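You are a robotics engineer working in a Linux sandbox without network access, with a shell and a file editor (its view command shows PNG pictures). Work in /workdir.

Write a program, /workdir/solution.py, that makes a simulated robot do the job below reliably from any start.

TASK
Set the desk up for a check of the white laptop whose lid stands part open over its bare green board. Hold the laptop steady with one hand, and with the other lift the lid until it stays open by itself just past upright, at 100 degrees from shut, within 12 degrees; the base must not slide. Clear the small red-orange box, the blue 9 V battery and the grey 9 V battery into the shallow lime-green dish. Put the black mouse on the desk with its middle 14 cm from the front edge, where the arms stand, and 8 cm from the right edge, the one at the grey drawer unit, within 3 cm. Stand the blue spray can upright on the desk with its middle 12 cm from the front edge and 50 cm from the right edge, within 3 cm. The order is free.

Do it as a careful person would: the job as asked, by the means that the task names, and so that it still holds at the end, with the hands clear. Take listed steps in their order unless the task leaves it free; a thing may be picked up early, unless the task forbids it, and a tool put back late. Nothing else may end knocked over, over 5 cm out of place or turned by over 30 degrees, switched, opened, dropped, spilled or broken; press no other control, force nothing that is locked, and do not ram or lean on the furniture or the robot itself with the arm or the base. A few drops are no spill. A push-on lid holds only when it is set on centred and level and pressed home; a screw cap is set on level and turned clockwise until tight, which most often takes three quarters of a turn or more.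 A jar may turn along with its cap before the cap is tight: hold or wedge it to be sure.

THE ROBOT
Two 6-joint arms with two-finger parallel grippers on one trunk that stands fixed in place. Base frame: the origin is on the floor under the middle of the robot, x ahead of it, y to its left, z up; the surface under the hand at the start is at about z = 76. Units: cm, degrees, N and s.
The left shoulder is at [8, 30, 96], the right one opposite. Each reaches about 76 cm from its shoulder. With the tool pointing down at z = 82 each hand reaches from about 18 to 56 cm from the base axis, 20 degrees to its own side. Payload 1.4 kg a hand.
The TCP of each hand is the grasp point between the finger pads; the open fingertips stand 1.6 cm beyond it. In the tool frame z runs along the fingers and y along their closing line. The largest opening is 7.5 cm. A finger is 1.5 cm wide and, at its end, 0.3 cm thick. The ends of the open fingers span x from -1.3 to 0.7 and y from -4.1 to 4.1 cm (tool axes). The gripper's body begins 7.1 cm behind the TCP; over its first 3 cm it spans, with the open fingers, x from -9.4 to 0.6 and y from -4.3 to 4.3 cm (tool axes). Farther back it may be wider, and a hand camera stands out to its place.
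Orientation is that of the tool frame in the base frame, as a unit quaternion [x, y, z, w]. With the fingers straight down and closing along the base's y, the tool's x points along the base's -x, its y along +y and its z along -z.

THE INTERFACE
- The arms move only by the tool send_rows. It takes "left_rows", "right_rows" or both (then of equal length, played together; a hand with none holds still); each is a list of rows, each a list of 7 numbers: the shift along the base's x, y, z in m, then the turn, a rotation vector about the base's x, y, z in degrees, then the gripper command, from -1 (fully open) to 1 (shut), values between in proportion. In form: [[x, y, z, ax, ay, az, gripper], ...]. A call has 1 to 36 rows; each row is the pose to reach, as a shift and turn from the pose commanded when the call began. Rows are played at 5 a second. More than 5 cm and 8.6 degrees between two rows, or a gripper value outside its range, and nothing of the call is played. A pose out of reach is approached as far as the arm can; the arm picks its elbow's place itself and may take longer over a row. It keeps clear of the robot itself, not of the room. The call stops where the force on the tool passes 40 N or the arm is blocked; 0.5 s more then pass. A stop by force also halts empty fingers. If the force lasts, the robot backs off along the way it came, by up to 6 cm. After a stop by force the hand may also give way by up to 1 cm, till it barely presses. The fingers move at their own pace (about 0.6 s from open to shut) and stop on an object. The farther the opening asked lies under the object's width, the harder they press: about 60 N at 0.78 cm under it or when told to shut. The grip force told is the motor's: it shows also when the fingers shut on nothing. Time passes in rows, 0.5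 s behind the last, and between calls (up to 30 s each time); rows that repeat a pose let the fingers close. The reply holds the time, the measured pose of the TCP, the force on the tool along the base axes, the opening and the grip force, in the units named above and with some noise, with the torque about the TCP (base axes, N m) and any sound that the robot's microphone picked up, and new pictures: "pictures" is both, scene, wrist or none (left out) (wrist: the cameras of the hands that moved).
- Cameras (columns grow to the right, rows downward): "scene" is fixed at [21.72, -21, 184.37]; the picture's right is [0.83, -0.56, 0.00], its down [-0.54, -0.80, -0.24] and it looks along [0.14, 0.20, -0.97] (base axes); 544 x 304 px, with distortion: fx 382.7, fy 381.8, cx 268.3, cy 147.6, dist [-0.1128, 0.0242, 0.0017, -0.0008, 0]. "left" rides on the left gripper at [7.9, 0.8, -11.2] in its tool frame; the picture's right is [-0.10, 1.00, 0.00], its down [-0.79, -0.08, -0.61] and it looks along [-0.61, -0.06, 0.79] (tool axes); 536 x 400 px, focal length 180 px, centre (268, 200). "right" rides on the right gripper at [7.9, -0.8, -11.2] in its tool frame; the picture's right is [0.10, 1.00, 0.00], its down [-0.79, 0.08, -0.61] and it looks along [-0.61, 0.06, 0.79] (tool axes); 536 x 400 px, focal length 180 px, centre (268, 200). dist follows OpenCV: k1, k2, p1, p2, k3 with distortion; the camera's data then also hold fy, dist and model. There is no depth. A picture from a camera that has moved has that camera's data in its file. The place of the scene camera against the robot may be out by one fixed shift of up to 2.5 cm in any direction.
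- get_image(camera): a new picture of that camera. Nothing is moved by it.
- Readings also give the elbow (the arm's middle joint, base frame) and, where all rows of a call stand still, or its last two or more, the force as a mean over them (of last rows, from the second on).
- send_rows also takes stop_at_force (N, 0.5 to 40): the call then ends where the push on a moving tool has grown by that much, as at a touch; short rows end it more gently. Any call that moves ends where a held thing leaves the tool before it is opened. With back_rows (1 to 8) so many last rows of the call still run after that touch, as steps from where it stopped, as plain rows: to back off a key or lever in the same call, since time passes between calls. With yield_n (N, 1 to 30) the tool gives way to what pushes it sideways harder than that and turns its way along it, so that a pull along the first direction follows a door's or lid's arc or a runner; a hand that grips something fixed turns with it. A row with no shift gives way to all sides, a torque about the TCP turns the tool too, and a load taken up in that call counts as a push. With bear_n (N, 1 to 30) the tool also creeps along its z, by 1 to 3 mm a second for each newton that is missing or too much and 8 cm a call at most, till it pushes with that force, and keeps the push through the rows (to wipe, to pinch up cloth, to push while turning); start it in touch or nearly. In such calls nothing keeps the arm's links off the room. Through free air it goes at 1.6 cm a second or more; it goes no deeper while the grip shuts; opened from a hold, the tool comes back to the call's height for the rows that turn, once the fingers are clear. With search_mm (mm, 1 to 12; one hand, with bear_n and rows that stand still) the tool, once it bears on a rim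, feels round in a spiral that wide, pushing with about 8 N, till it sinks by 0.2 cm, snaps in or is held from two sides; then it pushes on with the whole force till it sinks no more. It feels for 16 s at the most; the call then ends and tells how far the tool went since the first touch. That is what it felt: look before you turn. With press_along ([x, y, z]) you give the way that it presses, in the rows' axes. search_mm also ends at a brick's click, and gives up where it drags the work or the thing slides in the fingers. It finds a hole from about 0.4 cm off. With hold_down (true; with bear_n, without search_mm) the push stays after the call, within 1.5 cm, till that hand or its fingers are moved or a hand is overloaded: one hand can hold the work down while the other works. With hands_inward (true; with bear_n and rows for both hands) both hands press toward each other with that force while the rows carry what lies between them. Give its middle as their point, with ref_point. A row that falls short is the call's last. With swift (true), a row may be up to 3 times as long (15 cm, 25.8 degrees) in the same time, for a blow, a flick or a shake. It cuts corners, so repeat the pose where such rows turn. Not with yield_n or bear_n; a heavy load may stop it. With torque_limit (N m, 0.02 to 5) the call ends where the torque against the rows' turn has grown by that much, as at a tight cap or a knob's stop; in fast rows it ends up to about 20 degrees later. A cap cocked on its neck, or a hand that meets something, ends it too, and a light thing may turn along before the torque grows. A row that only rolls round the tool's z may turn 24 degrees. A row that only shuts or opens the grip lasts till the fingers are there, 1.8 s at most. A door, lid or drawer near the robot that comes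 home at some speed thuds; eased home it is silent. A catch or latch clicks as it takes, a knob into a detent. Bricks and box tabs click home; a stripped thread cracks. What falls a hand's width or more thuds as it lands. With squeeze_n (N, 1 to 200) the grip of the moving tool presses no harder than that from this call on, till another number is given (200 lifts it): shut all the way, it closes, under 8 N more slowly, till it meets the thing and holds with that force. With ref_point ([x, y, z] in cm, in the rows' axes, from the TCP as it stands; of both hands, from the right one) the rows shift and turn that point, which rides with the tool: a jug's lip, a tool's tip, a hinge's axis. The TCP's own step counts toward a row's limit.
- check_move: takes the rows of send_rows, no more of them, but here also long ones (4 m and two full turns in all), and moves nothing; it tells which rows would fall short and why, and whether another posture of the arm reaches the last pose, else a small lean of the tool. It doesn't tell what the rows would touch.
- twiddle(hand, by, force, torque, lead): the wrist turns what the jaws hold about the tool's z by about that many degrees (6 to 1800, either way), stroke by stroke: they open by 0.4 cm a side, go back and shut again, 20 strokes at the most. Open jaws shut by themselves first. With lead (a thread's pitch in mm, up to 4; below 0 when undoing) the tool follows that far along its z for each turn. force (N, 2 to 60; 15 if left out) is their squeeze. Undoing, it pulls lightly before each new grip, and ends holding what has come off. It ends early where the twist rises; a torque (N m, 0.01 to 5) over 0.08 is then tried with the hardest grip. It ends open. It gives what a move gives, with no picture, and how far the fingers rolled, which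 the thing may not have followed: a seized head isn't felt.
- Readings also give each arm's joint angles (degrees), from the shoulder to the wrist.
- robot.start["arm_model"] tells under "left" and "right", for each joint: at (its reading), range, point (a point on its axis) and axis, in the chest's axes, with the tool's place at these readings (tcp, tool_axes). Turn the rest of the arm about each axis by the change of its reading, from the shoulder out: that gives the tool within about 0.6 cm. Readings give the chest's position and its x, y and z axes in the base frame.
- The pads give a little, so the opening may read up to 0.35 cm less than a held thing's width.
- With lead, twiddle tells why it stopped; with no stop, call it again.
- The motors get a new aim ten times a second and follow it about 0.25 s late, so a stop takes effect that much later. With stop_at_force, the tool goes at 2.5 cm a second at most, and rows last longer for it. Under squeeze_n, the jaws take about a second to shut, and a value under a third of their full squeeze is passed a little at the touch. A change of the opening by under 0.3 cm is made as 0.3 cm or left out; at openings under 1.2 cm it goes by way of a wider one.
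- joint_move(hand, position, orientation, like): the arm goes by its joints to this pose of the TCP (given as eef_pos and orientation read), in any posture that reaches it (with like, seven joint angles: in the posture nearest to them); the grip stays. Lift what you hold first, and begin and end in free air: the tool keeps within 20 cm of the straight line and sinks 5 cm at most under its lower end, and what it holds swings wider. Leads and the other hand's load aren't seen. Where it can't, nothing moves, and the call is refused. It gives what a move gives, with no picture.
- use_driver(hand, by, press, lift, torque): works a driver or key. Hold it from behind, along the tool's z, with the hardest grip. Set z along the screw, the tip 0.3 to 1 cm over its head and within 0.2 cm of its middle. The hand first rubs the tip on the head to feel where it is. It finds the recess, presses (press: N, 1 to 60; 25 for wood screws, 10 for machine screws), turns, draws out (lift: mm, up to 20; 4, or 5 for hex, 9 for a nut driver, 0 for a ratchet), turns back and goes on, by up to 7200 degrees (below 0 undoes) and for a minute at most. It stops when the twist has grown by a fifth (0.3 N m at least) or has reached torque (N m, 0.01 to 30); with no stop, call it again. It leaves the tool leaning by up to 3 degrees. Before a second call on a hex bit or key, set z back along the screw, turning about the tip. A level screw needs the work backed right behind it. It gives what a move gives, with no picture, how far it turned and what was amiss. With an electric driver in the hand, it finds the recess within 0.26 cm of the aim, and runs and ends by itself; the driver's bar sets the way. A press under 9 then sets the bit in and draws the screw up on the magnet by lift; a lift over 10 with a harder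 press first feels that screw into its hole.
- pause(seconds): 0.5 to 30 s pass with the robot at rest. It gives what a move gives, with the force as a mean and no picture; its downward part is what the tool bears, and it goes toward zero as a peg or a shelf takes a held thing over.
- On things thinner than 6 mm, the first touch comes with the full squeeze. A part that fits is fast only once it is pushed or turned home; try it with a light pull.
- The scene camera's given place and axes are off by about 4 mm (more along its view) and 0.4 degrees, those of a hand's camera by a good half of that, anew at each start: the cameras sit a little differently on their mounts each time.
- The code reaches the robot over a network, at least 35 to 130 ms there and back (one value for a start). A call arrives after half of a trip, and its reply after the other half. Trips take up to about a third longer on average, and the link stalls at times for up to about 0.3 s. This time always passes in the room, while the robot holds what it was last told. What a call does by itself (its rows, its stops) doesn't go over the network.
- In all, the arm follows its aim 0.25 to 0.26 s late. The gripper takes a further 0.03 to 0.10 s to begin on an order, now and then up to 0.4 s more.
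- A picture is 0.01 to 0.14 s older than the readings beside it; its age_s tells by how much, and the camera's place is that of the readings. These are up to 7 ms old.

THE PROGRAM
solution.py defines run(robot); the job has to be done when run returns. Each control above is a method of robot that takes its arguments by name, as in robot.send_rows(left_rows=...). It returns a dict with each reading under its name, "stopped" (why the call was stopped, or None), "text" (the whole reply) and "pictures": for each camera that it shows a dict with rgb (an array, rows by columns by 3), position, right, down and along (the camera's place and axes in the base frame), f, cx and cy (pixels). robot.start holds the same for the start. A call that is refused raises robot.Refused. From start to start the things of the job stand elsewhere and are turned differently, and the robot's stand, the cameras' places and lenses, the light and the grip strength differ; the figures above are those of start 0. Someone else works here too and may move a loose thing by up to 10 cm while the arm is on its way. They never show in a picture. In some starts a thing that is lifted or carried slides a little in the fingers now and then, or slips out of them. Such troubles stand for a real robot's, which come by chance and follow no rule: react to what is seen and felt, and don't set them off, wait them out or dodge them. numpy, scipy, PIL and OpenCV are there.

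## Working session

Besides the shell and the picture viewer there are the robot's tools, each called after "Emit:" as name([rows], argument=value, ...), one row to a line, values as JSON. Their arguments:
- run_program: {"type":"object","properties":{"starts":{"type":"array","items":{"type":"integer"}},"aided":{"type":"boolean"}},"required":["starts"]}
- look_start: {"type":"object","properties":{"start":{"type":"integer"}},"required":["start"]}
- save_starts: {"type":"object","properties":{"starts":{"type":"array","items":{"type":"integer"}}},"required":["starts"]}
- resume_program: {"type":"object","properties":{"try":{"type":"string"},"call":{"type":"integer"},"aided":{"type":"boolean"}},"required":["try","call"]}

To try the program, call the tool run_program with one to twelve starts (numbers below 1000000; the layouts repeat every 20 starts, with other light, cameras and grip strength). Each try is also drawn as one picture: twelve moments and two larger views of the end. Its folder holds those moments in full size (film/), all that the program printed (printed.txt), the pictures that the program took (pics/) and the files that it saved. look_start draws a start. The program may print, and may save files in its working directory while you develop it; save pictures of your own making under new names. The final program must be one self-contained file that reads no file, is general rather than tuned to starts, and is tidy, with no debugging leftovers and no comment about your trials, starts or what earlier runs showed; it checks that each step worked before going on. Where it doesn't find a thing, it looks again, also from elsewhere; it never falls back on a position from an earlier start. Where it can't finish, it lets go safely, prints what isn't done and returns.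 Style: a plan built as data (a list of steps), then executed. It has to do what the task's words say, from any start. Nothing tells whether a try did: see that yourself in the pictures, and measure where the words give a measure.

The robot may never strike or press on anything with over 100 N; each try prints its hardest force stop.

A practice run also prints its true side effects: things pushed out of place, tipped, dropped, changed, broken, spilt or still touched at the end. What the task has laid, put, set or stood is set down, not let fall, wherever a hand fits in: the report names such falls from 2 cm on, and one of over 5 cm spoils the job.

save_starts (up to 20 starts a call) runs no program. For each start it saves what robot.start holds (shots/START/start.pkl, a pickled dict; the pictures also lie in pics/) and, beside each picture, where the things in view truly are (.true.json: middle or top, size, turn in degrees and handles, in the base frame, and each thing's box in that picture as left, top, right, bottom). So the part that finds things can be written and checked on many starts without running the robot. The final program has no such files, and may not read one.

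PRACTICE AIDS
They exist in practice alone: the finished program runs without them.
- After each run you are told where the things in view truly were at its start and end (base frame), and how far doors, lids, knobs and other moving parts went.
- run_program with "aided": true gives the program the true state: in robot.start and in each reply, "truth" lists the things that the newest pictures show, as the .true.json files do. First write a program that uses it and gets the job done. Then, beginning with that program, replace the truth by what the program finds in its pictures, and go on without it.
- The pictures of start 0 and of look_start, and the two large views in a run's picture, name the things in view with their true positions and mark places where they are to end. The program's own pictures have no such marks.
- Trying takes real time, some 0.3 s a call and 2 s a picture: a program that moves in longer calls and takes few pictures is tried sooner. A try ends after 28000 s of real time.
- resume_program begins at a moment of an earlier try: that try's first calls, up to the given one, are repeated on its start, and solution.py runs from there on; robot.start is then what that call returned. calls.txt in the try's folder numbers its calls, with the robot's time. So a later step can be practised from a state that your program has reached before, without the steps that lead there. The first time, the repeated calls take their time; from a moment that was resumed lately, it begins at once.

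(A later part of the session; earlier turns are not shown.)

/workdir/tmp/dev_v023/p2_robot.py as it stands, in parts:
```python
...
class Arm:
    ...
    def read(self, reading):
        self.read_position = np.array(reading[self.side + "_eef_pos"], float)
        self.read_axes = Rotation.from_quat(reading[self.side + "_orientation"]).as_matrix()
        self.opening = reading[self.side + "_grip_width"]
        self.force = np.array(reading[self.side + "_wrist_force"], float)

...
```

```bash
cd /workdir; cat dev/p3_things.py dev/p4c_eyes.py; cat dev/debug.py; cat tmp/ed.py
```

```text
# ---------------------------------------------------------------- the things on the desk

BOX, BLUE_CELL, GREY_CELL = "red-orange box", "blue battery", "grey battery"
MOUSE, CAN, DISH, LAPTOP = "mouse", "spray can", "dish", "laptop"

DISH_SIZE, DISH_WALL, DISH_FLOOR = (15.0, 11.0, 1.8), 1.0, 0.4
BASE_DEPTH, BASE_WIDTH, BASE_HEIGHT = 18.6, 27.9, 1.8
HINGE, LID_LENGTH, LID_THICKNESS = np.array([9.4, 0.0, 2.2]), 18.1, 0.5
STRAW = block((0.7, 10.3), (-0.15, 0.15), (11.85, 12.15))


def dish_parts():
    a, b, height = DISH_SIZE[0] / 2, DISH_SIZE[1] / 2, DISH_SIZE[2]
    return ([block((s * a, s * (a - DISH_WALL)), (-b, b), (0, height)) for s in (-1, 1)]
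            + [block((-a, a), (s * b, s * (b - DISH_WALL)), (0, height)) for s in (-1, 1)])


# Each thing stands on the origin of its own frame; the first solid is its body.
SHAPES = {
    BOX: [block((-1.2, 1.2), (-1.5, 1.5), (0, 2.4))],
    BLUE_CELL: [block((-1.3, 1.3), (-0.9, 0.9), (0, 4.8))],
    GREY_CELL: [block((-1.3, 1.3), (-0.9, 0.9), (0, 4.8))],
    MOUSE: [block((-2.3, 2.3), (-3.5, 3.5), (0, 3.0), 2.2)],
    CAN: [cylinder(2.3, (0, 9.0)), cylinder(1.8, (9.0, 10.6)), cylinder(1.0, (10.6, 12.7)), STRAW],
    DISH: dish_parts(),
    LAPTOP: [block((-BASE_DEPTH / 2, BASE_DEPTH / 2), (-BASE_WIDTH / 2, BASE_WIDTH / 2),
                   (0, BASE_HEIGHT))],
}

# The ways in which a thing can come to rest, the usual one first.
RESTS = {name: [np.eye(3)] for name in SHAPES}
RESTS[BOX] = [np.eye(3), turn("X", 90)]
RESTS[CAN] = [np.eye(3), turn("Y", 90)]
RESTS[BLUE_CELL] = RESTS[GREY_CELL] = [np.eye(3), turn("X", 90), turn("Y", 90)]

# The points whose hull a camera sees of each thing.
HULLS = {name: np.vstack([part.vertices() for part in parts if part is not STRAW])
         for name, parts in SHAPES.items()}
HULLS[MOUSE] = np.array([turn("ZY", around, -up)[:, 0] * [2.15, 3.4, 2.2] + [0, 0, 0.8]
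                         for around in range(0, 360, 20) for up in range(-20, 81, 20)])
HULLS[LAPTOP] = np.vstack([block((-9.1, 9.1), (-13.7, 13.7), (0, 1), 1.2).vertices(),
                           block((-9.3, 9.3), (-13.95, 13.95), (1, 1.8), 1.4).vertices()])


def lid_solid(angle):
    """The lid in the laptop's frame, whose x runs from the front to the hinge."""
    lid = block((-LID_LENGTH, 0), (-BASE_WIDTH / 2, BASE_WIDTH / 2), (0, LID_THICKNESS))
    return lid.carried(HINGE, turn("Y", angle))


@dataclass
class Thing:
    name: str
    position: np.ndarray
    axes: np.ndarray
    lid: float = 0.0
    turn_scores: np.ndarray = 0.0

    def at(self, points):
        return self.position + np.asarray(points, float) @ self.axes.T

    def solids(self):
        parts = SHAPES[self.name] + ([lid_solid(self.lid)] if self.name == LAPTOP else [])
        return [part.carried(self.position, self.axes) for part in parts]

    def hulls(self):
        lid = [self.solids()[1].vertices()] if self.name == LAPTOP else []
        return [self.at(HULLS[self.name])] + lid

    def away_from(self, other):
        return np.linalg.norm(self.hulls()[0][:, None] - other.hulls()[0], axis=-1).min(1).max()

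    def balls(self):
        return np.vstack([solid.balls(0.9) for solid in self.solids()])

    def carried(self, position, axes):
        return replace(self, position=position + axes @ self.position, axes=axes @ self.axes)

    def seen_from(self, position, axes):
        return self.carried(-axes.T @ position, axes.T)

    @property
    def middle(self):
        return self.position if self.name == DISH else self.at(SHAPES[self.name][0].centre)

    @property
    def yaw(self):
        return np.degrees(np.arctan2(self.axes[1, 0], self.axes[0, 0]))

    @property
    def upright(self):
        return self.axes[2, 2] > 0.9

    def heights(self):
        heights = self.solids()[0].vertices()[:, 2]
        return heights.min(), heights.max()


def resting(name, x, y, axes, floor=DESK_Z):
    """The thing turned as given, with its middle over (x, y) and its body on the floor."""
    thing = Thing(name, np.zeros(3), axes)
    foot = np.r_[thing.middle[:2], thing.heights()[0]]
    return thing.carried([x, y, floor] - foot, np.eye(3))


@dataclass
class Desk:
    """The front right corner of the desk top, and how the desk is turned."""
    corner: np.ndarray
    yaw: float

    def point(self, from_front, from_right):
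        return self.corner + turn("Z", self.yaw) @ [from_front, from_right, 0]

    def measure(self, points):
        """How far points lie from the front edge and from the right edge."""
        return ((points - self.corner) @ turn("Z", self.yaw))[..., :2]

    def top(self):
        return block((0.5, 75), (0.5, 140), (0, 0)).carried(self.corner, turn("Z", self.yaw))

    def mat(self):
        return block((35.5, 70), (35, 84), (0, 0.2)).carried(self.corner, turn("Z", self.yaw))

    def furniture(self):
        """What stands round the free front strip of the desk, with room to spare."""
        zones = [block((31, 90), (-60, -0.5), (-40, 19)),    # drawer unit
                 block((42, 90), (-60, -10), (19, 32)),      # bin on it
                 block((40.5, 70), (38, 80), (0, 2.2)),      # parts on the mat
                 Solid(np.array([40.5, 54.7, 1.1]), turn("Z", 37), (17, 1.8, 2.2)),  # toothbrush
                 block((30, 70), (80, 130), (0, 4)),         # tray of screws
                 block((48, 90), (84, 130), (0, 25)),        # parts cabinet
                 block((54, 90), (5, 40), (0, 12))]          # devices behind the laptop
        return [zone.carried(self.corner, turn("Z", self.yaw)) for zone in zones]


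# ---------------------------------------------------------------- keeping track of the desk

class Eyes:
    """Knows where the desk, the things on it and the hands truly are."""

    def __init__(self, robot, arms):
        self.robot, self.arms = robot, arms
        self.desk, self.things, self.missing = None, {}, set(COLOURS)
        self.scene_shift = np.zeros(3)
        self.grain = np.zeros(DESK_MAP.shape[:2], np.float32)

    def picture(self, camera):
        return View(self.robot.get_image(camera=camera)["pictures"][camera])

    def prepared(self, view):
        """The view with the robot masked out and the colours judged."""
        view.hide(np.vstack([arm.balls() for arm in self.arms]), TRUNK)
        view.judge_colours()
        return view

    def scene_view(self, picture=None):
        view = (picture or self.picture("scene")).moved(np.r_[self.scene_shift, 0, 0, 0], 0)
        grain, shown = self.prepared(view).grain(0.3)
        self.grain = np.where(shown, grain, self.grain)
        return view

    def hand_view(self, arm, picture=None):
        """A view from the hand, which also tells how far the arm's readings are out."""
        position, axes = arm.frame()
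        tilt = Rotation.from_matrix(axes @ arm.read_axes.T).as_rotvec(degrees=True)
        view = picture or self.picture(arm.side)
        view = view.moved(np.r_[position - arm.read_position, tilt], arm.read_position)
        change = align(view, self.grain, position, np.array([2, 2, 1, 5, 5, 5]))
        if change is not None:
            view = view.moved(change, position)
            rotation = Rotation.from_rotvec(change[3:], degrees=True).as_matrix()
            arm.calibrate(position + change[:3], rotation @ axes)
        return self.prepared(view)

    def mark_plain(self, view):
        """Notes where the view has nothing but wood behind the things."""
        cover = [zone.vertices() for zone in (*self.desk.furniture(), self.desk.mat())]
        view.plain = view.outline([self.desk.top().vertices()]) & ~view.outline(cover, 1)
        return view

    def all_views(self):
        scene, hands = self.picture("scene"), [self.picture(arm.side) for arm in self.arms]
        if self.desk is None:
            # The scene camera is out by as much as both hands seem to be out alike.
            self.scene_view(scene)
            for arm, picture in zip(self.arms, hands):
                self.hand_view(arm, picture)
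            errors = [arm.read_position - arm.frame()[0] for arm in self.arms]
            self.scene_shift = np.mean(errors, 0) * [1, 1, 0]
            self.grain[:] = 0
            for arm in self.arms:
                arm.calibrate(arm.frame()[0] + self.scene_shift, arm.frame()[1])
        views = [self.scene_view(scene)] + [self.hand_view(*pair) for pair in zip(self.arms, hands)]
        self.desk = self.desk or find_desk(views)
        return views

    def update(self, views, wanted):
        """Measures the wanted things anew and checks the others; returns those not found."""
        loads = [solid.vertices() for arm in self.arms if arm.held for solid in arm.load().solids()]
        for view in views:
            self.mark_plain(view).hidden |= view.outline(loads, 4)
        missing = set()
        for name in COLOURS:
            known = self.things.get(name)
            if known is None and name not in wanted:
                continue
            finder = Finder(name, views, self.desk, self.others(name))
            thing = finder.track(known, name in wanted) if known else finder.search()
            if thing is None:
                missing.add(name)
                continue
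            if thing is known:
                continue
            if name == CAN:
                thing = with_straw(thing, views, known)
            elif name == LAPTOP:
                thing.lid = lid_angle(thing, views)
            elif name != DISH and thing.upright:
                thing = finder.steadied(thing, known)
            self.things[name] = thing
        return missing

    def load_shift(self, arm, view, shifts):
        """By which of the shifts the load lies off from where it is thought to be."""
        name = arm.held.name
        finder = Finder(name, [self.mark_plain(view)], self.desk, self.others(name))
        return finder.best_shift(arm.load(), shifts)

    def measure_grip(self, arm):
        """Measures where a thing that still stands on the desk sits between the fingers."""
        view = self.hand_view(arm)
        along = np.cross(arm.frame()[1][:, 1], [0, 0, 1])
        arm.shift_load(self.load_shift(arm, view, np.outer(np.linspace(-1, 1, 41), along)))

    def glance(self, arm, wanted=()):
        """A close look from the hand; the scene camera has to confirm that something has moved.

        Returns the names of the things that have moved, on the desk or in the fingers.
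        """
        view, before, slid = self.hand_view(arm), dict(self.things), set()
        if arm.held:
            # A load only slides down; it can seem to rise by no more than it seemed to sink.
            slide = self.load_shift(arm, view, np.outer(np.arange(arm.slid, -3.6, -0.1), [0, 0, 1]))
            if abs(slide[2]) > 0.75:
                arm.shift_load(slide)
                slid.add(arm.held.name)
        doubtful = self.update([view], wanted) | self.moved_since(before)
        if doubtful or arm.held:
            self.things = dict(before)
        if doubtful:
            for name in self.update([view, self.scene_view()], doubtful) & set(wanted):
                raise Trouble(f"the {name} is no longer where it was")
        return slid | self.moved_since(before)

    def moved_since(self, before):
        return {name for name, thing in before.items() if thing.away_from(self.things[name]) > 1.2}

    def others(self, name):
        return [thing for thing in self.things.values() if thing.name != name]

    def solids(self, without=None):
        solids = [solid for thing in self.others(without) for solid in thing.solids()]
        return solids + self.desk.furniture()

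    def ground(self, points):
        """How far points lie over the bare desk: inside its edges and outside the laptop."""
        margins = self.desk.measure(points).min(-1)
        if LAPTOP in self.things:
            base = self.things[LAPTOP].solids()[0]
            beside = points * [1, 1, 0] + [0, 0, base.centre[2]]
            margins = np.minimum(margins, base.distance(beside))
        return margins


# ================================================================ DEBUG HARNESS (not in the final file)
import pickle, time, traceback, copy as _copy
np.set_printoptions(precision=2,suppress=True,linewidth=220)
_NAMES={'small orange box':BOX,'wireless mouse':MOUSE,'green parts dish':DISH,'contact cleaner can':CAN,'opened laptop':LAPTOP}
class Spy:
    def __init__(s,robot): s.r=robot; s.start=robot.start; s.Refused=robot.Refused; s.log=[('start',{},robot.start)]; s.truth=robot.start.get('truth',[]); s.clock=0; s.pic=0
    def __getattr__(s,n):
        def f(**kw):
            r=getattr(s.r,n)(**kw); s.log.append((n,kw,r)); s.clock=r.get('clock',s.clock)
            if r.get('pictures'): s.truth=r.get('truth',[]); s.fresh.extend(s.truth)
            if r.get('stopped'): print('   STOPPED',len(s.log)-1,r['stopped'][:200])
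            if n=='send_rows':
                for k in r:
                    if 'sound' in k or 'heard' in k: print('   SOUND',len(s.log)-1,k,r[k])
            return r
        return f
SPY=None; SNAP=[]
def _tag(): return f'[{len(SPY.log)-1:3d} t={SPY.clock:5.1f}]'
def _true(name,near):
    c=[x for x in SPY.fresh if (_NAMES.get(x['name'])==name or (x['name']=='9 V battery' and name in(BLUE_CELL,GREY_CELL))) and 'centre' in x]
    return min(c[::-1],key=lambda x:np.linalg.norm(np.array(x['centre'])-near).round(1)) if c else None
_update=Eyes.update
def _u(self,views,wanted):
    old=dict(self.things); t0=time.time()
    SNAP.append(dict(call=len(SPY.log)-1,views=[(v.position,v.axes,np.packbits(v.hidden)) for v in views],wanted=list(wanted),things={n:(t.position,t.axes,t.lid) for n,t in old.items()},desk=(self.desk.corner,self.desk.yaw)))
    m=_update(self,views,wanted); o=''
    for n,t in self.things.items():
        if t is not old.get(n):
            o+=f' | {n[:4]} {t.middle[0]:.1f},{t.middle[1]:.1f} {t.yaw:.0f}'+('' if t.upright else ' LY')+(f' lid {t.lid:.0f}' if n==LAPTOP else '')+('' if n in wanted else ' !MOVED')
            x=_true(n,t.middle)
            if x: e=t.middle-x['centre']; o+=f' (e {e[0]:.1f},{e[1]:.1f} {wrap(t.yaw-x["yaw"]-{LAPTOP:90,CAN:180}.get(n,0),360 if n==CAN else 180):.0f})'
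    if o or m or not any(a.held for a in self.arms): print(_tag(),'look',len(views),o,'MISSING %s'%m if m else '',f'{time.time()-t0:.1f}s')
    SPY.fresh=[]
    return m
Eyes.update=_u
_align=align
def align(*a):
    c=_align(*a)
    if c is None: print(_tag(),'  ALIGN FAILED')
    elif np.linalg.norm(c[:3])>1.0 or np.linalg.norm(c[3:])>3: print(_tag(),'  align',c)
    return c
_choose=Hands.choose_grip
def _c(self,*a):
    t0=time.time(); g=_choose(self,*a); print(_tag(),'  grip',g.arm.side,g.pose.round(1),'open',round(g.opening,1),'merit',round(g.merit,1),f'{time.time()-t0:.1f}s'); return g
Hands.choose_grip=_c
_lower=Drive.lower
def _l(self,arm,pose,**k):
    a=arm.pose()-pose; n=len(SPY.log); r=_lower(self,arm,pose,**k); e=arm.pose()-pose; e[3:]=wrap(e[3:])
    print(_tag(),'  lower',arm.side,pose.round(1),'from',a[:2].round(2),'miss',e.round(2),'calls',len(SPY.log)-n,'F',arm.force); return r
Drive.lower=_l
_jaws=Drive.set_jaws
def _j(self,arm,opening,**k):
    r=_jaws(self,arm,opening,**k)
    if PICS and arm.pose()[2]<86: SPY.get_image(camera=arm.side)
    print(_tag(),'  jaws',arm.side,round(opening,1),'->',arm.opening); return r
Drive.set_jaws=_j
_route=Room.route
def _r(self,*a):
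    t0=time.time(); r=_route(self,*a)
    if len(r)>1 or time.time()-t0>1: print(_tag(),'  route',self.arm.side,self.arm.pose().round(0),*[p.round(0) for p in r],f'{time.time()-t0:.1f}s')
    return r
Room.route=_r
_send=Drive.send
def _se(self,arm,*a,**k):
    r=_send(self,arm,*a,**k)
    if __import__('sys')._getframe(1).f_code.co_name=='pressing': print(_tag(),'  lean',arm.pose().round(1),arm.force)
    return r
Drive.send=_se
_allv=Eyes.all_views
def _av(self):
    new=self.desk is None; v=_allv(self)
    if new: print('desk',self.desk,'shift',self.scene_shift,[(a.shift_error,a.wrist_error) for a in self.arms])
    return v
Eyes.all_views=_av
_ls=Eyes.load_shift
def _lsh(self,arm,view,shifts):
    r=_ls(self,arm,view,shifts); load=arm.load(); x=_true(load.name,load.middle)
    LOADS.append(dict(call=len(SPY.log)-1,view=(view.position,view.axes,np.packbits(view.hidden)),load=(load.name,load.position,load.axes),r=r,things={n:(t.position,t.axes,t.lid) for n,t in self.things.items()},desk=(self.desk.corner,self.desk.yaw),true=x and x['centre']))
    e=(load.middle+[0,0,.8*(load.name==CAN)]-x['centre']).round(1) if x else None
    print(_tag(),'  load',load.name[:4],'shift',r.round(2),'model-true',e,'bottom %.1f'%(load.heights()[0]-DESK_Z),'w',arm.opening)
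    return r
Eyes.load_shift=_lsh
LOADS=[]
PICS=False
_run=run
def run(robot):
    global SPY
    SPY=Spy(robot); SPY.fresh=[]; t0=time.time()
    try: _run(SPY)
    except Exception: traceback.print_exc(file=__import__('sys').stdout)
    finally:
        print('END',_tag(),f'real {time.time()-t0:.0f}s')
        pickle.dump((SPY.log,SNAP),open('log.pkl','wb')); pickle.dump(LOADS,open('loads.pkl','wb'))
_run2=run
def run(robot):
    import builtins,sys,io
    out=sys.stdout; buf=io.StringIO(); sys.stdout=buf
    try: _run2(robot)
    finally:
        sys.stdout=out; t=buf.getvalue(); open('debug.txt','w').write(t)
        print('\n'.join(l[:150] for l in t.split('\n') if l.startswith(('Trouble','NOT','END','Trace','  File')) or 'Error' in l))
import os; os.chdir('/workdir')
def sub(f,a,b,n=1):
    s=open(f).read(); assert s.count(a)>=1,(f,a); open(f,'w').write(s.replace(a,b,n))
def between(f,a,b,new):
    s=open(f).read(); i=s.index(a); j=s.index(b,i) if b else len(s); open(f,'w').write(s[:i]+new+s[j:])
P1,P2,P3,P4A,P4B,P4C,P5,P6,P7=('dev/p1_geometry.py','dev/p2_robot.py','dev/p3_things.py','dev/p4a_view.py','dev/p4b_find.py','dev/p4c_eyes.py','dev/p5_motion.py','dev/p6_grips.py','dev/p7_job.py')
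```

```bash
cd /workdir; ls runs | tail -20; ls runs/*023*53* | head -20; cat tmp/calls.py; wc -l runs/*023*53*/calls.txt; cat runs/*023*53*/printed.txt | head -40
```

```text
020_start49
021_start41
022_start16
022_start4
022_start41
023_start50
023_start51
023_start52
023_start53
023_start54
023_start55
023_start56
023_start57
023_start58
023_start59
023_start61
024_start53
024_start55
024_start57
024_start61
calls.txt
film
film.png
pics
printed.txt
solution.py
from rp import *
run,a,b=sys.argv[1],int(sys.argv[2]),int(sys.argv[3]); L,S=replay(run); st=L[0][2]; ims=[]
for i in range(a,b+1):
    n,kw,r=L[i]
    if n=='send_rows':
        s='left' if 'left_rows' in kw else 'right'; arm=Arm(s,st); arm.read(r); R=np.array(kw[s+'_rows'])
        print(i,s[0],f't={r["clock"]}',len(R),'d',(R[-1,:3]*100).round(1),'pose',arm.pose().round(1),'F',arm.force,'w',arm.opening,'J',r[s+'_joint angles'] if len(sys.argv)>4 else '',(r['stopped'] or '')[:60])
    else:
        for c,p in r['pictures'].items(): im=p['rgb'][...,::-1].copy(); cv2.putText(im,f'{i} {c}',(5,20),0,.6,(0,255,255),2); ims.append(im)
if ims: mont(ims,min(3,len(ims)),'a.png')
227 runs/023_start53/calls.txt
Step: put the red-orange box into the dish
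Step: put the blue battery into the dish
Step: put the grey battery into the dish
Step: stand the mouse 14 cm from the front edge and 8 cm from the right edge
Step: stand the spray can 12 cm from the front edge and 50 cm from the right edge
Trouble: there is no room to take the spray can and set it down
Step: stand the spray can 12 cm from the front edge and 50 cm from the right edge
Trouble: there is no room to take the spray can and set it down
Step: stand the spray can 12 cm from the front edge and 50 cm from the right edge
Step: hold the laptop and lift its lid to 100 degrees
Done: put the red-orange box into the dish
Done: put the blue battery into the dish
Done: put the grey battery into the dish
Done: stand the mouse 14 cm from the front edge and 8 cm from the right edge
Done: stand the spray can 12 cm from the front edge and 50 cm from the right edge
Done: hold the laptop and lift its lid to 100 degrees
```

```bash
cd /workdir; tail -42 runs/023_start53/calls.txt | cut -c1-260; ls runs/023_start53/pics | tail -30
```

```text
186 274.1 s send_rows
187 275.1 s send_rows
188 276.5 s send_rows
189 278.2 s send_rows
190 281.2 s send_rows
191 286.4 s send_rows
192 286.5 s get_image
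193 286.6 s get_image
194 286.6 s get_image
195 293.6 s send_rows
196 299.1 s send_rows
197 306.1 s send_rows
198 306.2 s get_image
199 308.4 s send_rows
200 308.4 s get_image
201 309.8 s send_rows
202 311.2 s send_rows
203 313.6 s send_rows
204 317.8 s send_rows
205 319.8 s send_rows
206 324.9 s send_rows
207 326.7 s send_rows
208 328.1 s send_rows
209 328.1 s get_image
210 329.4 s send_rows
211 329.4 s get_image
212 330.6 s send_rows
213 330.7 s get_image
214 331.9 s send_rows
215 332.0 s get_image
216 334.0 s send_rows
217 335.1 s send_rows
218 336.0 s send_rows
219 337.0 s send_rows
220 337.9 s send_rows
221 339.5 s send_rows
222 344.1 s send_rows
223 346.7 s send_rows
224 353.5 s send_rows
225 353.6 s get_image
226 353.6 s get_image
227 353.7 s get_image
206_left.json
206_left.png
208_left.json
208_left.png
210_left.json
210_left.png
218_scene.json
218_scene.png
219_left.json
219_left.png
220_right.json
220_right.png
225_left.json
225_left.png
227_left.json
227_left.png
237_scene.json
237_scene.png
239_scene.json
239_scene.png
241_scene.json
241_scene.png
243_scene.json
243_scene.png
254_scene.json
254_scene.png
255_left.json
255_left.png
256_right.json
256_right.png
```

```bash
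cd /workdir; tail -45 runs/024_start53/debug.txt | cut -c1-220
```

```text
[123 t=194.1]   ALIGN FAILED
[123 t=194.1] look 1  | spra 46.7,23.1 39 (e -0.6,1.4 21)  0.2s
[124 t=194.1] look 2  | spra 46.7,23.1 39 (e -0.6,1.4 21)  0.2s
[124 t=194.1]   grip right [46.4 22.7 82.5 60.  50.   0. ] open 7.5 merit 4.2 0.6s
[127 t=197.8]   ALIGN FAILED
[127 t=197.8] look 1  | spra 46.7,23.2 39 (e -0.6,1.5 21)  0.1s
[127 t=197.8]   grip right [46.4 22.8 82.5 60.  50.   0. ] open 7.5 merit 5.1 0.6s
[129 t=203.1]   lower right [46.4 22.8 82.5 60.  50.   0. ] from [-0.02  0.03] miss [ 0.06  0.12  0.03  0.05 -0.2  -0.22] calls 1 F [-5.4 -6.   2.2]
[130 t=205.9]   jaws right 0 -> 4.54
[131 t=205.9]   align [ 0.34 -3.1  -1.12  2.34  2.21  1.37]
[131 t=205.9]   load spra shift [ 0.17  0.31 -0.  ] model-true [-0.2 -1.6 -1.1] bottom -1.2 w 4.54
[134 t=208.9]   align [ 0.06  0.25 -0.93  1.99 -3.83  0.53]
[134 t=208.9]   load spra shift [0. 0. 0.] model-true [ 0.1 -1.1  0.8] bottom 0.6 w 4.54
[136 t=210.5]   align [ 0.02  0.51  0.07 -5.97  1.41 -2.26]
[136 t=210.5]   load spra shift [0. 0. 0.] model-true [ 0.1 -0.8 -1.8] bottom 1.9 w 4.54
[138 t=212.8]   load spra shift [0. 0. 0.] model-true [ 0.2 -0.7 -1.7] bottom 2.5 w 4.54
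[140 t=214.8]   load spra shift [0. 0. 0.] model-true [ 0.2 -0.7 -1.7] bottom 2.5 w 4.54
[142 t=216.6]   load spra shift [0. 0. 0.] model-true [ 0.1 -0.6 -1.8] bottom 2.6 w 4.54
[144 t=218.5]   load spra shift [0. 0. 0.] model-true [ 0.1 -0.7 -1.8] bottom 2.6 w 4.54
[147 t=222.4]   lower right [31.9 14.8 82.1 66.7 49.9 -0.6] from [-0.02 -0.07] miss [ 0.05  0.02  0.1  -0.08  0.29 -0.08] calls 1 F [-0.9  0.4  0.2]
[148 t=224.2]   jaws right 7.5 -> 7.5
[153 t=231.5]   align [ 2.46  0.94  1.82  0.88 -1.09 -0.57]
[153 t=231.5] look 3  | lapt 56.9,-14.7 -10 lid 54 (e 0.2,-0.4 0) | dish 33.5,1.1 -55 (e 0.3,-0.6 0) | red- 31.6,3.9 -70 (e 0.4,-0.7 -10) | blue 35.6,-1.9 -45 (e 0.3,-0.4 5) | grey 33.8,1.2 -35 (e 0.5,-0.5 15) | mous 34.
Step: hold the laptop and lift its lid to 100 degrees
[154 t=237.5]   jaws left 0 -> 0.0
[155 t=242.8]   jaws right 0 -> 0.0
[157 t=249.6]   align [-0.57 -1.57  0.05  2.03  0.52 -0.1 ]
[157 t=249.6] look 1   0.1s
[159 t=251.9] look 1   0.1s
[165 t=259.0]   lower left [ 49.1 -10.1  78.6  50.    0.  -24. ] from [0.06 0.11] miss [ 0.05  0.04 -0.14  0.28 -0.11 -0.25] calls 2 F [-2.3 -0.3  1.7]
[166 t=261.4]   lean [ 48.9  -9.9  77.8  50.4   0.2 -23.2] [ 2.4 -1.5 10.9]
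[178 t=281.5]   lean [ 49.1 -10.   77.9  50.5  -0.  -23.4] [-5.9  3.6  8.4]
[179 t=282.5]   lean [ 49.1 -10.1  77.9  50.4  -0.1 -23.7] [-5.6  4.2  6.1]
[180 t=283.5]   lean [ 49.2 -10.1  78.   50.6  -0.2 -24. ] [-2.5  3.4  4. ]
[181 t=284.4]   lean [ 49.3 -10.1  78.1  50.6  -0.5 -24.3] [-0.2  0.4 -0.5]
[182 t=286.0]   route right [ 57. -23.  93.  17.  80.  -2.] [ 49. -26.  98.  24.  71.  -1.] [ 41. -30.  98.  31.  53.  -1.] [ 31. -35. 100.  58.  30.  -0.] 0.1s
[188 t=299.8]   align [-1.06  1.22 -0.2  -0.38 -1.53  0.48]
[188 t=299.8] look 3  | lapt 56.9,-14.7 -10 lid 97 (e 0.2,-0.5 0) | dish 33.6,1.1 -55 (e 0.4,-0.6 0) | red- 31.6,3.9 -70 (e 0.4,-0.7 -10) | blue 35.6,-1.9 -45 (e 0.3,-0.4 5) | grey 33.8,1.2 -35 (e 0.5,-0.5 15) | mous 34.
Done: put the red-orange box into the dish
Done: put the blue battery into the dish
Done: put the grey battery into the dish
Done: stand the mouse 14 cm from the front edge and 8 cm from the right edge
Done: stand the spray can 12 cm from the front edge and 50 cm from the right edge
Done: hold the laptop and lift its lid to 100 degrees
END [188 t=299.8] real 376s
```

```bash
cd /workdir/runs/023_start53/pics; python3 - <<'E'
import cv2, numpy as np
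a=[cv2.imread(f) for f in ('225_left.png','227_left.png')]
b=[cv2.resize(cv2.imread(f)[0:200,150:418],(536,400),interpolation=cv2.INTER_CUBIC) for f in ('218_scene.png','237_scene.png','243_scene.png','254_scene.png')]
cv2.imwrite('/workdir/tmp/a.png',np.vstack([np.hstack(a+b[:1]),np.hstack(b[1:])]))
E
```

```text
(no output)
```

View /workdir/tmp/a.png

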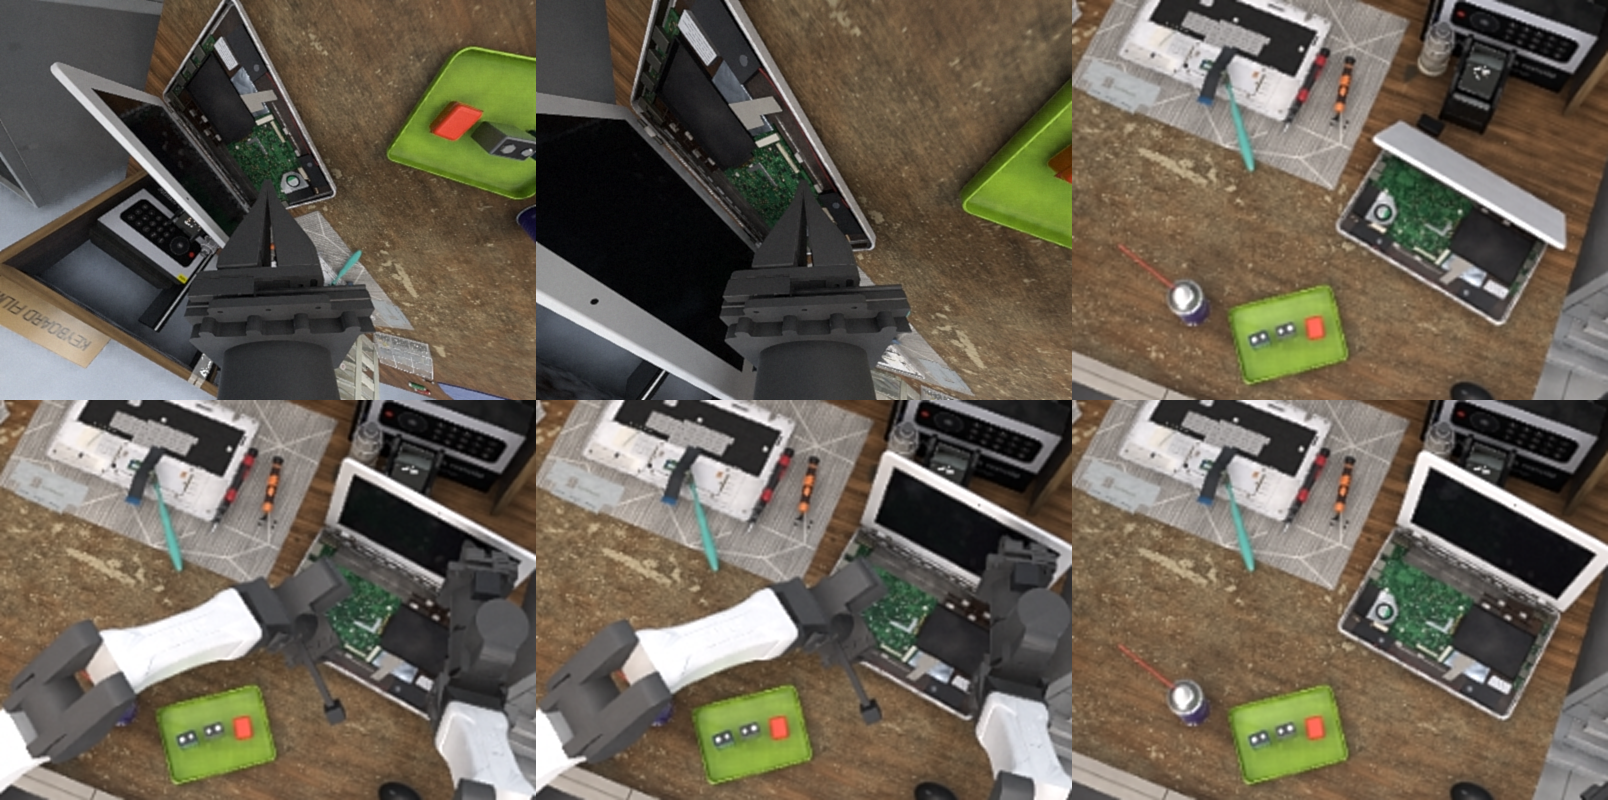

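```bash
cd /workdir; python3 - <<'E'
import glob,re
for d in sorted(glob.glob('runs/020_*')+glob.glob('runs/023_*')+glob.glob('runs/024_*')):
    L=[l.split() for l in open(d+'/calls.txt') if l[0].isdigit()]
    t=[float(l[1]) for l in L]; k=[l[3] for l in L]
    pr=open(d+'/printed.txt').read()
    s=' '.join(('I' if k[i]=='get_image' else '%.1f'%(t[i]-t[i-1])) for i in range(len(L)-36,len(L)))
    print(d[5:],s)
E
```

```text
020_start40 1.7 2.0 3.0 I I I 6.7 3.9 6.6 I 2.1 I 1.3 1.4 2.3 4.3 2.0 5.2 1.5 I 1.6 I 1.4 I 2.0 1.0 0.9 1.0 1.0 1.5 4.5 2.4 6.5 I I I
020_start41 2.3 4.3 2.0 4.9 1.8 I 1.0 1.4 I 2.0 1.0 0.9 1.0 1.0 1.6 4.9 2.5 7.0 I I I I I I I I I I I I I I I I I I
020_start42 1.8 2.8 2.0 I I I 6.7 5.4 7.0 I 2.1 I 1.5 1.4 2.3 4.1 2.0 5.0 1.6 I 1.6 I 1.1 I 2.1 1.0 1.2 0.9 1.0 1.6 4.7 2.4 6.8 I I I
020_start43 1.7 2.4 3.8 I I I 6.8 5.4 6.3 I 2.5 I 1.2 1.0 1.3 1.0 2.3 4.1 1.9 5.2 1.5 I 1.0 I 2.0 0.9 0.9 1.0 1.0 1.5 4.2 2.4 6.4 I I I
020_start44 I I I 7.0 5.6 6.7 I 2.4 I 1.5 1.0 1.1 1.5 1.3 2.4 4.5 2.0 5.5 1.5 I 1.8 I 1.6 I 2.1 1.3 1.0 1.1 1.1 1.7 4.7 2.5 6.7 I I I
020_start45 1.3 1.8 3.2 5.0 I I I 7.1 5.4 6.4 I 2.5 I 1.4 1.0 1.4 2.4 4.4 1.9 5.2 1.4 I 1.5 I 2.0 0.9 1.0 1.0 0.9 1.6 4.4 2.4 6.4 I I I
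020_start46 I I 6.6 4.5 6.9 I 2.1 I 1.5 1.1 1.2 1.1 1.5 1.2 2.5 4.3 2.1 5.2 1.9 I 1.3 I 1.3 I 2.2 1.1 1.0 1.1 1.1 1.7 4.9 2.5 6.9 I I I
020_start47 3.2 4.8 I I I 7.1 5.4 6.5 I 2.2 1.0 I 1.6 1.4 2.4 4.3 2.2 5.0 1.6 I 1.9 I 1.3 I 2.1 1.0 1.1 1.0 1.0 1.6 4.6 2.4 6.6 I I I
020_start48 2.0 I I I 5.5 4.6 6.9 I 2.3 I 1.5 1.3 1.0 1.4 1.4 1.0 2.5 4.1 2.1 5.2 1.6 I 1.5 I 2.1 1.0 1.3 1.0 1.0 1.8 4.7 2.7 6.6 I I I
020_start49 1.7 3.0 5.6 I I I 7.0 5.3 6.6 I 2.3 I 1.6 1.4 2.4 4.4 2.0 4.9 1.8 I 1.8 I 1.2 I 2.0 0.9 1.1 0.9 1.0 1.5 4.7 2.4 6.7 I I I
023_start50 1.8 2.1 2.0 4.6 I I I 4.7 4.4 6.7 I 2.0 I 1.4 1.4 2.3 4.3 2.0 5.1 1.6 I 1.8 1.4 I 2.1 0.9 1.0 0.9 1.0 1.6 4.6 2.6 6.6 I I I
023_start51 1.8 I 1.3 1.6 1.8 2.9 2.4 I I I 6.0 4.6 6.7 I 2.0 I 1.5 1.4 2.4 4.1 2.0 5.3 1.6 I 2.1 1.0 1.0 1.2 1.0 1.7 5.1 2.4 6.6 I I I
023_start52 2.0 I I I 5.7 4.4 6.6 I 2.0 I 1.4 1.0 1.1 1.0 1.4 1.0 2.3 4.1 2.0 5.1 1.6 I 1.6 I 2.1 0.9 1.2 1.0 0.9 1.6 4.4 2.4 6.6 I I I
023_start53 I I I 7.0 5.5 7.0 I 2.2 I 1.4 1.4 2.4 4.2 2.0 5.1 1.8 1.4 I 1.3 I 1.2 I 1.2 I 2.0 1.1 0.9 1.0 0.9 1.6 4.6 2.6 6.8 I I I
023_start54 1.8 2.2 3.8 I I I 5.6 4.4 6.6 I 2.4 I 1.5 1.4 2.4 4.1 2.0 5.2 1.3 I 1.7 I 1.0 I 2.0 1.0 1.0 1.0 0.9 1.6 4.5 2.4 6.5 I I I
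023_start55 I 6.2 5.4 6.6 I 2.1 I 1.6 1.0 1.0 0.9 1.4 1.0 2.4 4.3 1.9 5.2 1.8 1.1 I 1.2 I 1.3 I 2.0 1.0 1.2 0.9 1.0 1.5 4.7 2.4 6.5 I I I
023_start56 1.2 1.6 1.8 3.2 2.6 I I I 7.0 5.3 6.7 I 2.0 I 1.6 1.4 1.0 2.4 4.3 2.0 5.3 1.8 1.4 I 2.0 1.0 1.0 1.0 1.2 1.6 4.9 2.6 6.6 I I I
023_start57 1.3 1.4 2.3 2.8 2.6 I I I 6.7 5.6 6.7 I 2.1 I 1.4 1.4 2.5 3.9 2.0 5.2 1.6 I 1.7 I 2.0 1.0 1.0 1.3 1.0 1.6 4.5 2.7 6.6 I I I
023_start58 3.2 2.3 I I I 7.0 4.5 6.6 I 2.2 I 1.1 1.2 1.1 1.4 1.2 2.3 4.3 2.0 5.1 1.8 I 1.6 I 2.1 0.9 1.0 0.9 1.0 1.6 4.6 2.4 6.5 I I I
023_start59 2.0 1.8 1.8 2.2 3.4 I I I 5.3 5.6 6.6 I 2.0 I 1.5 1.4 2.4 4.2 2.0 5.0 1.4 I 1.4 I 2.1 1.0 1.1 1.0 1.0 1.7 4.4 2.5 6.6 I I I
023_start61 I 4.7 4.0 7.0 I 2.2 1.0 1.0 I 1.4 1.0 1.0 0.9 1.4 1.1 2.4 4.3 2.0 0.9 1.0 5.1 2.0 1.4 I 2.0 0.9 1.0 0.9 1.0 1.6 4.8 2.4 7.0 I I I
024_start53 I 5.8 5.3 6.8 I 2.2 I 1.6 0.9 1.0 1.0 1.3 1.2 2.4 4.2 2.0 5.2 1.7 1.4 I 1.2 I 1.3 I 2.1 0.9 1.0 1.0 0.9 1.6 4.7 2.3 6.8 I I I
024_start55 I I 7.1 5.4 6.8 I 2.1 0.9 1.0 I 1.6 0.9 1.4 1.2 2.3 4.3 2.0 5.1 1.8 I 1.3 I 1.2 I 2.0 1.2 1.0 0.9 1.0 1.5 4.7 2.5 6.6 I I I
024_start57 2.3 2.8 3.1 I I I 6.6 5.4 6.6 I 2.2 I 1.4 1.4 2.5 3.9 2.0 5.2 1.6 I 1.9 I 1.3 I 2.1 1.0 1.0 1.0 1.0 1.6 4.5 2.4 6.7 I I I
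024_start61 1.1 2.0 1.9 2.0 2.0 3.2 I I I 4.8 4.6 7.0 I 2.2 I 1.6 1.2 2.3 4.5 1.9 5.2 1.8 1.3 I 2.0 1.0 0.9 1.0 0.9 1.6 4.9 2.5 7.0 I I I
```

```bash
cd /workdir/tmp; python3 calls.py 024_start53 156 182 2>&1 | cut -c1-200; python3 calls.py 024_start55 1 1 | head -1; cat ../dev/x_lid3.py ../dev/x_lid2.py
```

```text
156 l t=249.6 31 d [ 16.9 -45.2  -9.7] pose [ 47.2  -9.5  91.4  48.7   1.7 -18.8] F [ 2.2 -1.   1.4] w 0.0 J  
158 l t=251.9 7 d [  2.2   0.6 -10. ] pose [ 49.3  -9.1  81.8  49.    0.1 -20.9] F [-1.3  0.   1.5] w 0.0 J  
160 l t=253.6 4 d [ 0.1  0.3 -2.2] pose [ 49.3  -8.8  79.5  48.9   0.5 -20. ] F [-0.6 -0.3  0.4] w 0.0 J  
161 l t=254.5 2 d [ 0.1 -0.5  1. ] pose [ 49.5  -8.9  79.5  49.4   0.6 -20.5] F [-1.8  1.9 -1.1] w 0.0 J  
162 l t=255.5 2 d [-0.1 -0.3  0.8] pose [ 49.2  -9.1  79.6  49.    0.2 -20.5] F [-1.9  0.1 -1.7] w 0.0 J  
163 l t=256.5 2 d [0.6 0.3 0.4] pose [ 49.6  -8.9  79.8  49.4   0.8 -20.7] F [ 1.1 -2.1 -2.3] w 0.0 J  
164 l t=257.8 4 d [-0.5 -0.1 -2.8] pose [ 49.8  -9.4  79.2  48.9   0.5 -22. ] F [0.  1.1 1.5] w 0.0 J  
165 l t=259.0 3 d [-0.   0.6 -1. ] pose [ 49.6  -9.   78.1  49.5   0.4 -21.1] F [-2.3 -0.3  1.7] w 0.0 J  
166 l t=261.4 9 d [-4.5  3.7 -6.1] pose [ 49.3  -8.9  77.5  49.6   0.8 -20. ] F [ 2.4 -1.5 10.9] w 0.0 J  
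167 r t=265.6 18 d [ 10.8  13.3 -13.5] pose [ 44.1 -20.2  89.3  44.5  83.2 -30.9] F [ 0.4 -0.3  5.7] w 0.0 J  
168 r t=267.6 7 d [ 7.7  1.9 -0.5] pose [ 51.7 -18.4  89.2  46.5  82.7 -32.6] F [-4.  -1.2  1.9] w 0.0 J  
169 r t=272.8 23 d [11.2 -2.   4.6] pose [ 61.6 -19.3  90.9  28.9  77.2 -12.8] F [-7.2  0.2 -0.2] w 0.0 J  
170 r t=274.5 6 d [ 1.4 -1.   3.5] pose [ 63.8 -20.7  94.8  57.4  82.9 -44.7] F [-2.7  0.4 -0.7] w 0.0 J  
171 r t=275.9 4 d [-0.9  0.7 -1. ] pose [ 63.6 -20.4  95.1  60.9  83.7 -48. ] F [ 3.  -0.3 -1.2] w 0.0 J  
173 r t=277.2 3 d [ 0.2  0.1 -1.6] pose [ 63.6 -20.5  94.7  52.9  83.1 -39.9] F [-4.1 -0.9  2. ] w 0.0 J  
175 r t=278.5 3 d [ 0.5 -0.4 -0.8] pose [ 64.1 -20.7  94.4  49.5  82.7 -36. ] F [-6.1 -0.2  2.3] w 0.0 J  
177 r t=280.6 7 d [-7.9 -2.4  0.7] pose [ 56.5 -23.   93.6  47.9  81.8 -34.8] F [ 3.9  0.2 -1.6] w 0.0 J  
178 l t=281.5 2 d [ 1.2 -1.   1.4] pose [ 49.5  -8.9  77.5  49.7   0.5 -20.3] F [-5.9  3.6  8.4] w 0.0 J  
179 l t=282.5 2 d [ 1.1 -0.9  1.5] pose [ 49.5  -9.   77.6  49.6   0.4 -20.6] F [-5.6  4.2  6.1] w 0.0 J  
180 l t=283.5 2 d [ 1.1 -0.9  1.6] pose [ 49.6  -9.   77.7  49.9   0.3 -20.9] F [-2.5  3.4  4. ] w 0.0 J  
181 l t=284.4 2 d [ 1.1 -0.9  1.7] pose [ 49.7  -9.   77.8  49.9   0.1 -21.1] F [-0.2  0.4 -0.5] w 0.0 J  
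182 l t=286.0 5 d [ 0.2 -0.2  4. ] pose [ 49.3  -8.6  80.1  50.    0.5 -19.9] F [ 0.2  0.3 -2.3] w 0.0 J  
1 l t=4.8 21 d [-8.7  5.2 11.5] pose [ 30.9  35.   99.9 -57.5  29.8  -0.6] F [-2.  -2.2 -1.4] w 7.49 J  

@contextmanager
def _pr(self,arm,point,force):
    joints=arm.joints(); unit=arm.linkage.wind_up(joints,point,force/np.linalg.norm(force)); f0=0
    for f in [10]+list(range(11,25)):
        st=self.send(arm,joints+np.outer(np.r_[np.linspace(f0,f,7 if f0==0 else 3),f,f,f],unit)); f0=f
        p,a=arm.linkage.tool(np.vstack([joints,joints+f*unit]))
        print('END press',f,'lead %.1f %.1f'%(np.linalg.norm(p[1]-p[0]),np.degrees(Rotation.from_matrix(a[1]@a[0].T).magnitude())),(f*unit).round(1),arm.pose().round(1),arm.force,(st or '')[:30])
        if st: break
    raise Trouble('x')
    yield
Drive.pressing=_pr
PLAN[:]=PLAN[-1:]; TRIES=1

_move=Drive.move
def _m(self,arm,way,step=3.0,within=None):
    if step==0.7:
        for k in range(1,len(way),1):
            self.follow(arm,[way[k]],step); r=SPY.log[-1][2]
            t=[x for x in r['truth'] if x['name']=='opened laptop']; l=[x for x in r['truth'] if x['name']=='laptop lid']
            h=self.other(arm)
            print('END arc',k,(arm.pose()-way[k]).round(1)[[0,1,2,4]],arm.force,'H',h.pose()[:3].round(1),h.force,t and (t[0]['centre'][:2],t[0]['yaw']))
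            if k in(1,6,11): SPY.get_image(camera='left'); SPY.get_image(camera='right')

    else: _move(self,arm,way,step,within)
Drive.move=_m
PLAN[:]=PLAN[-1:]; TRIES=1
```

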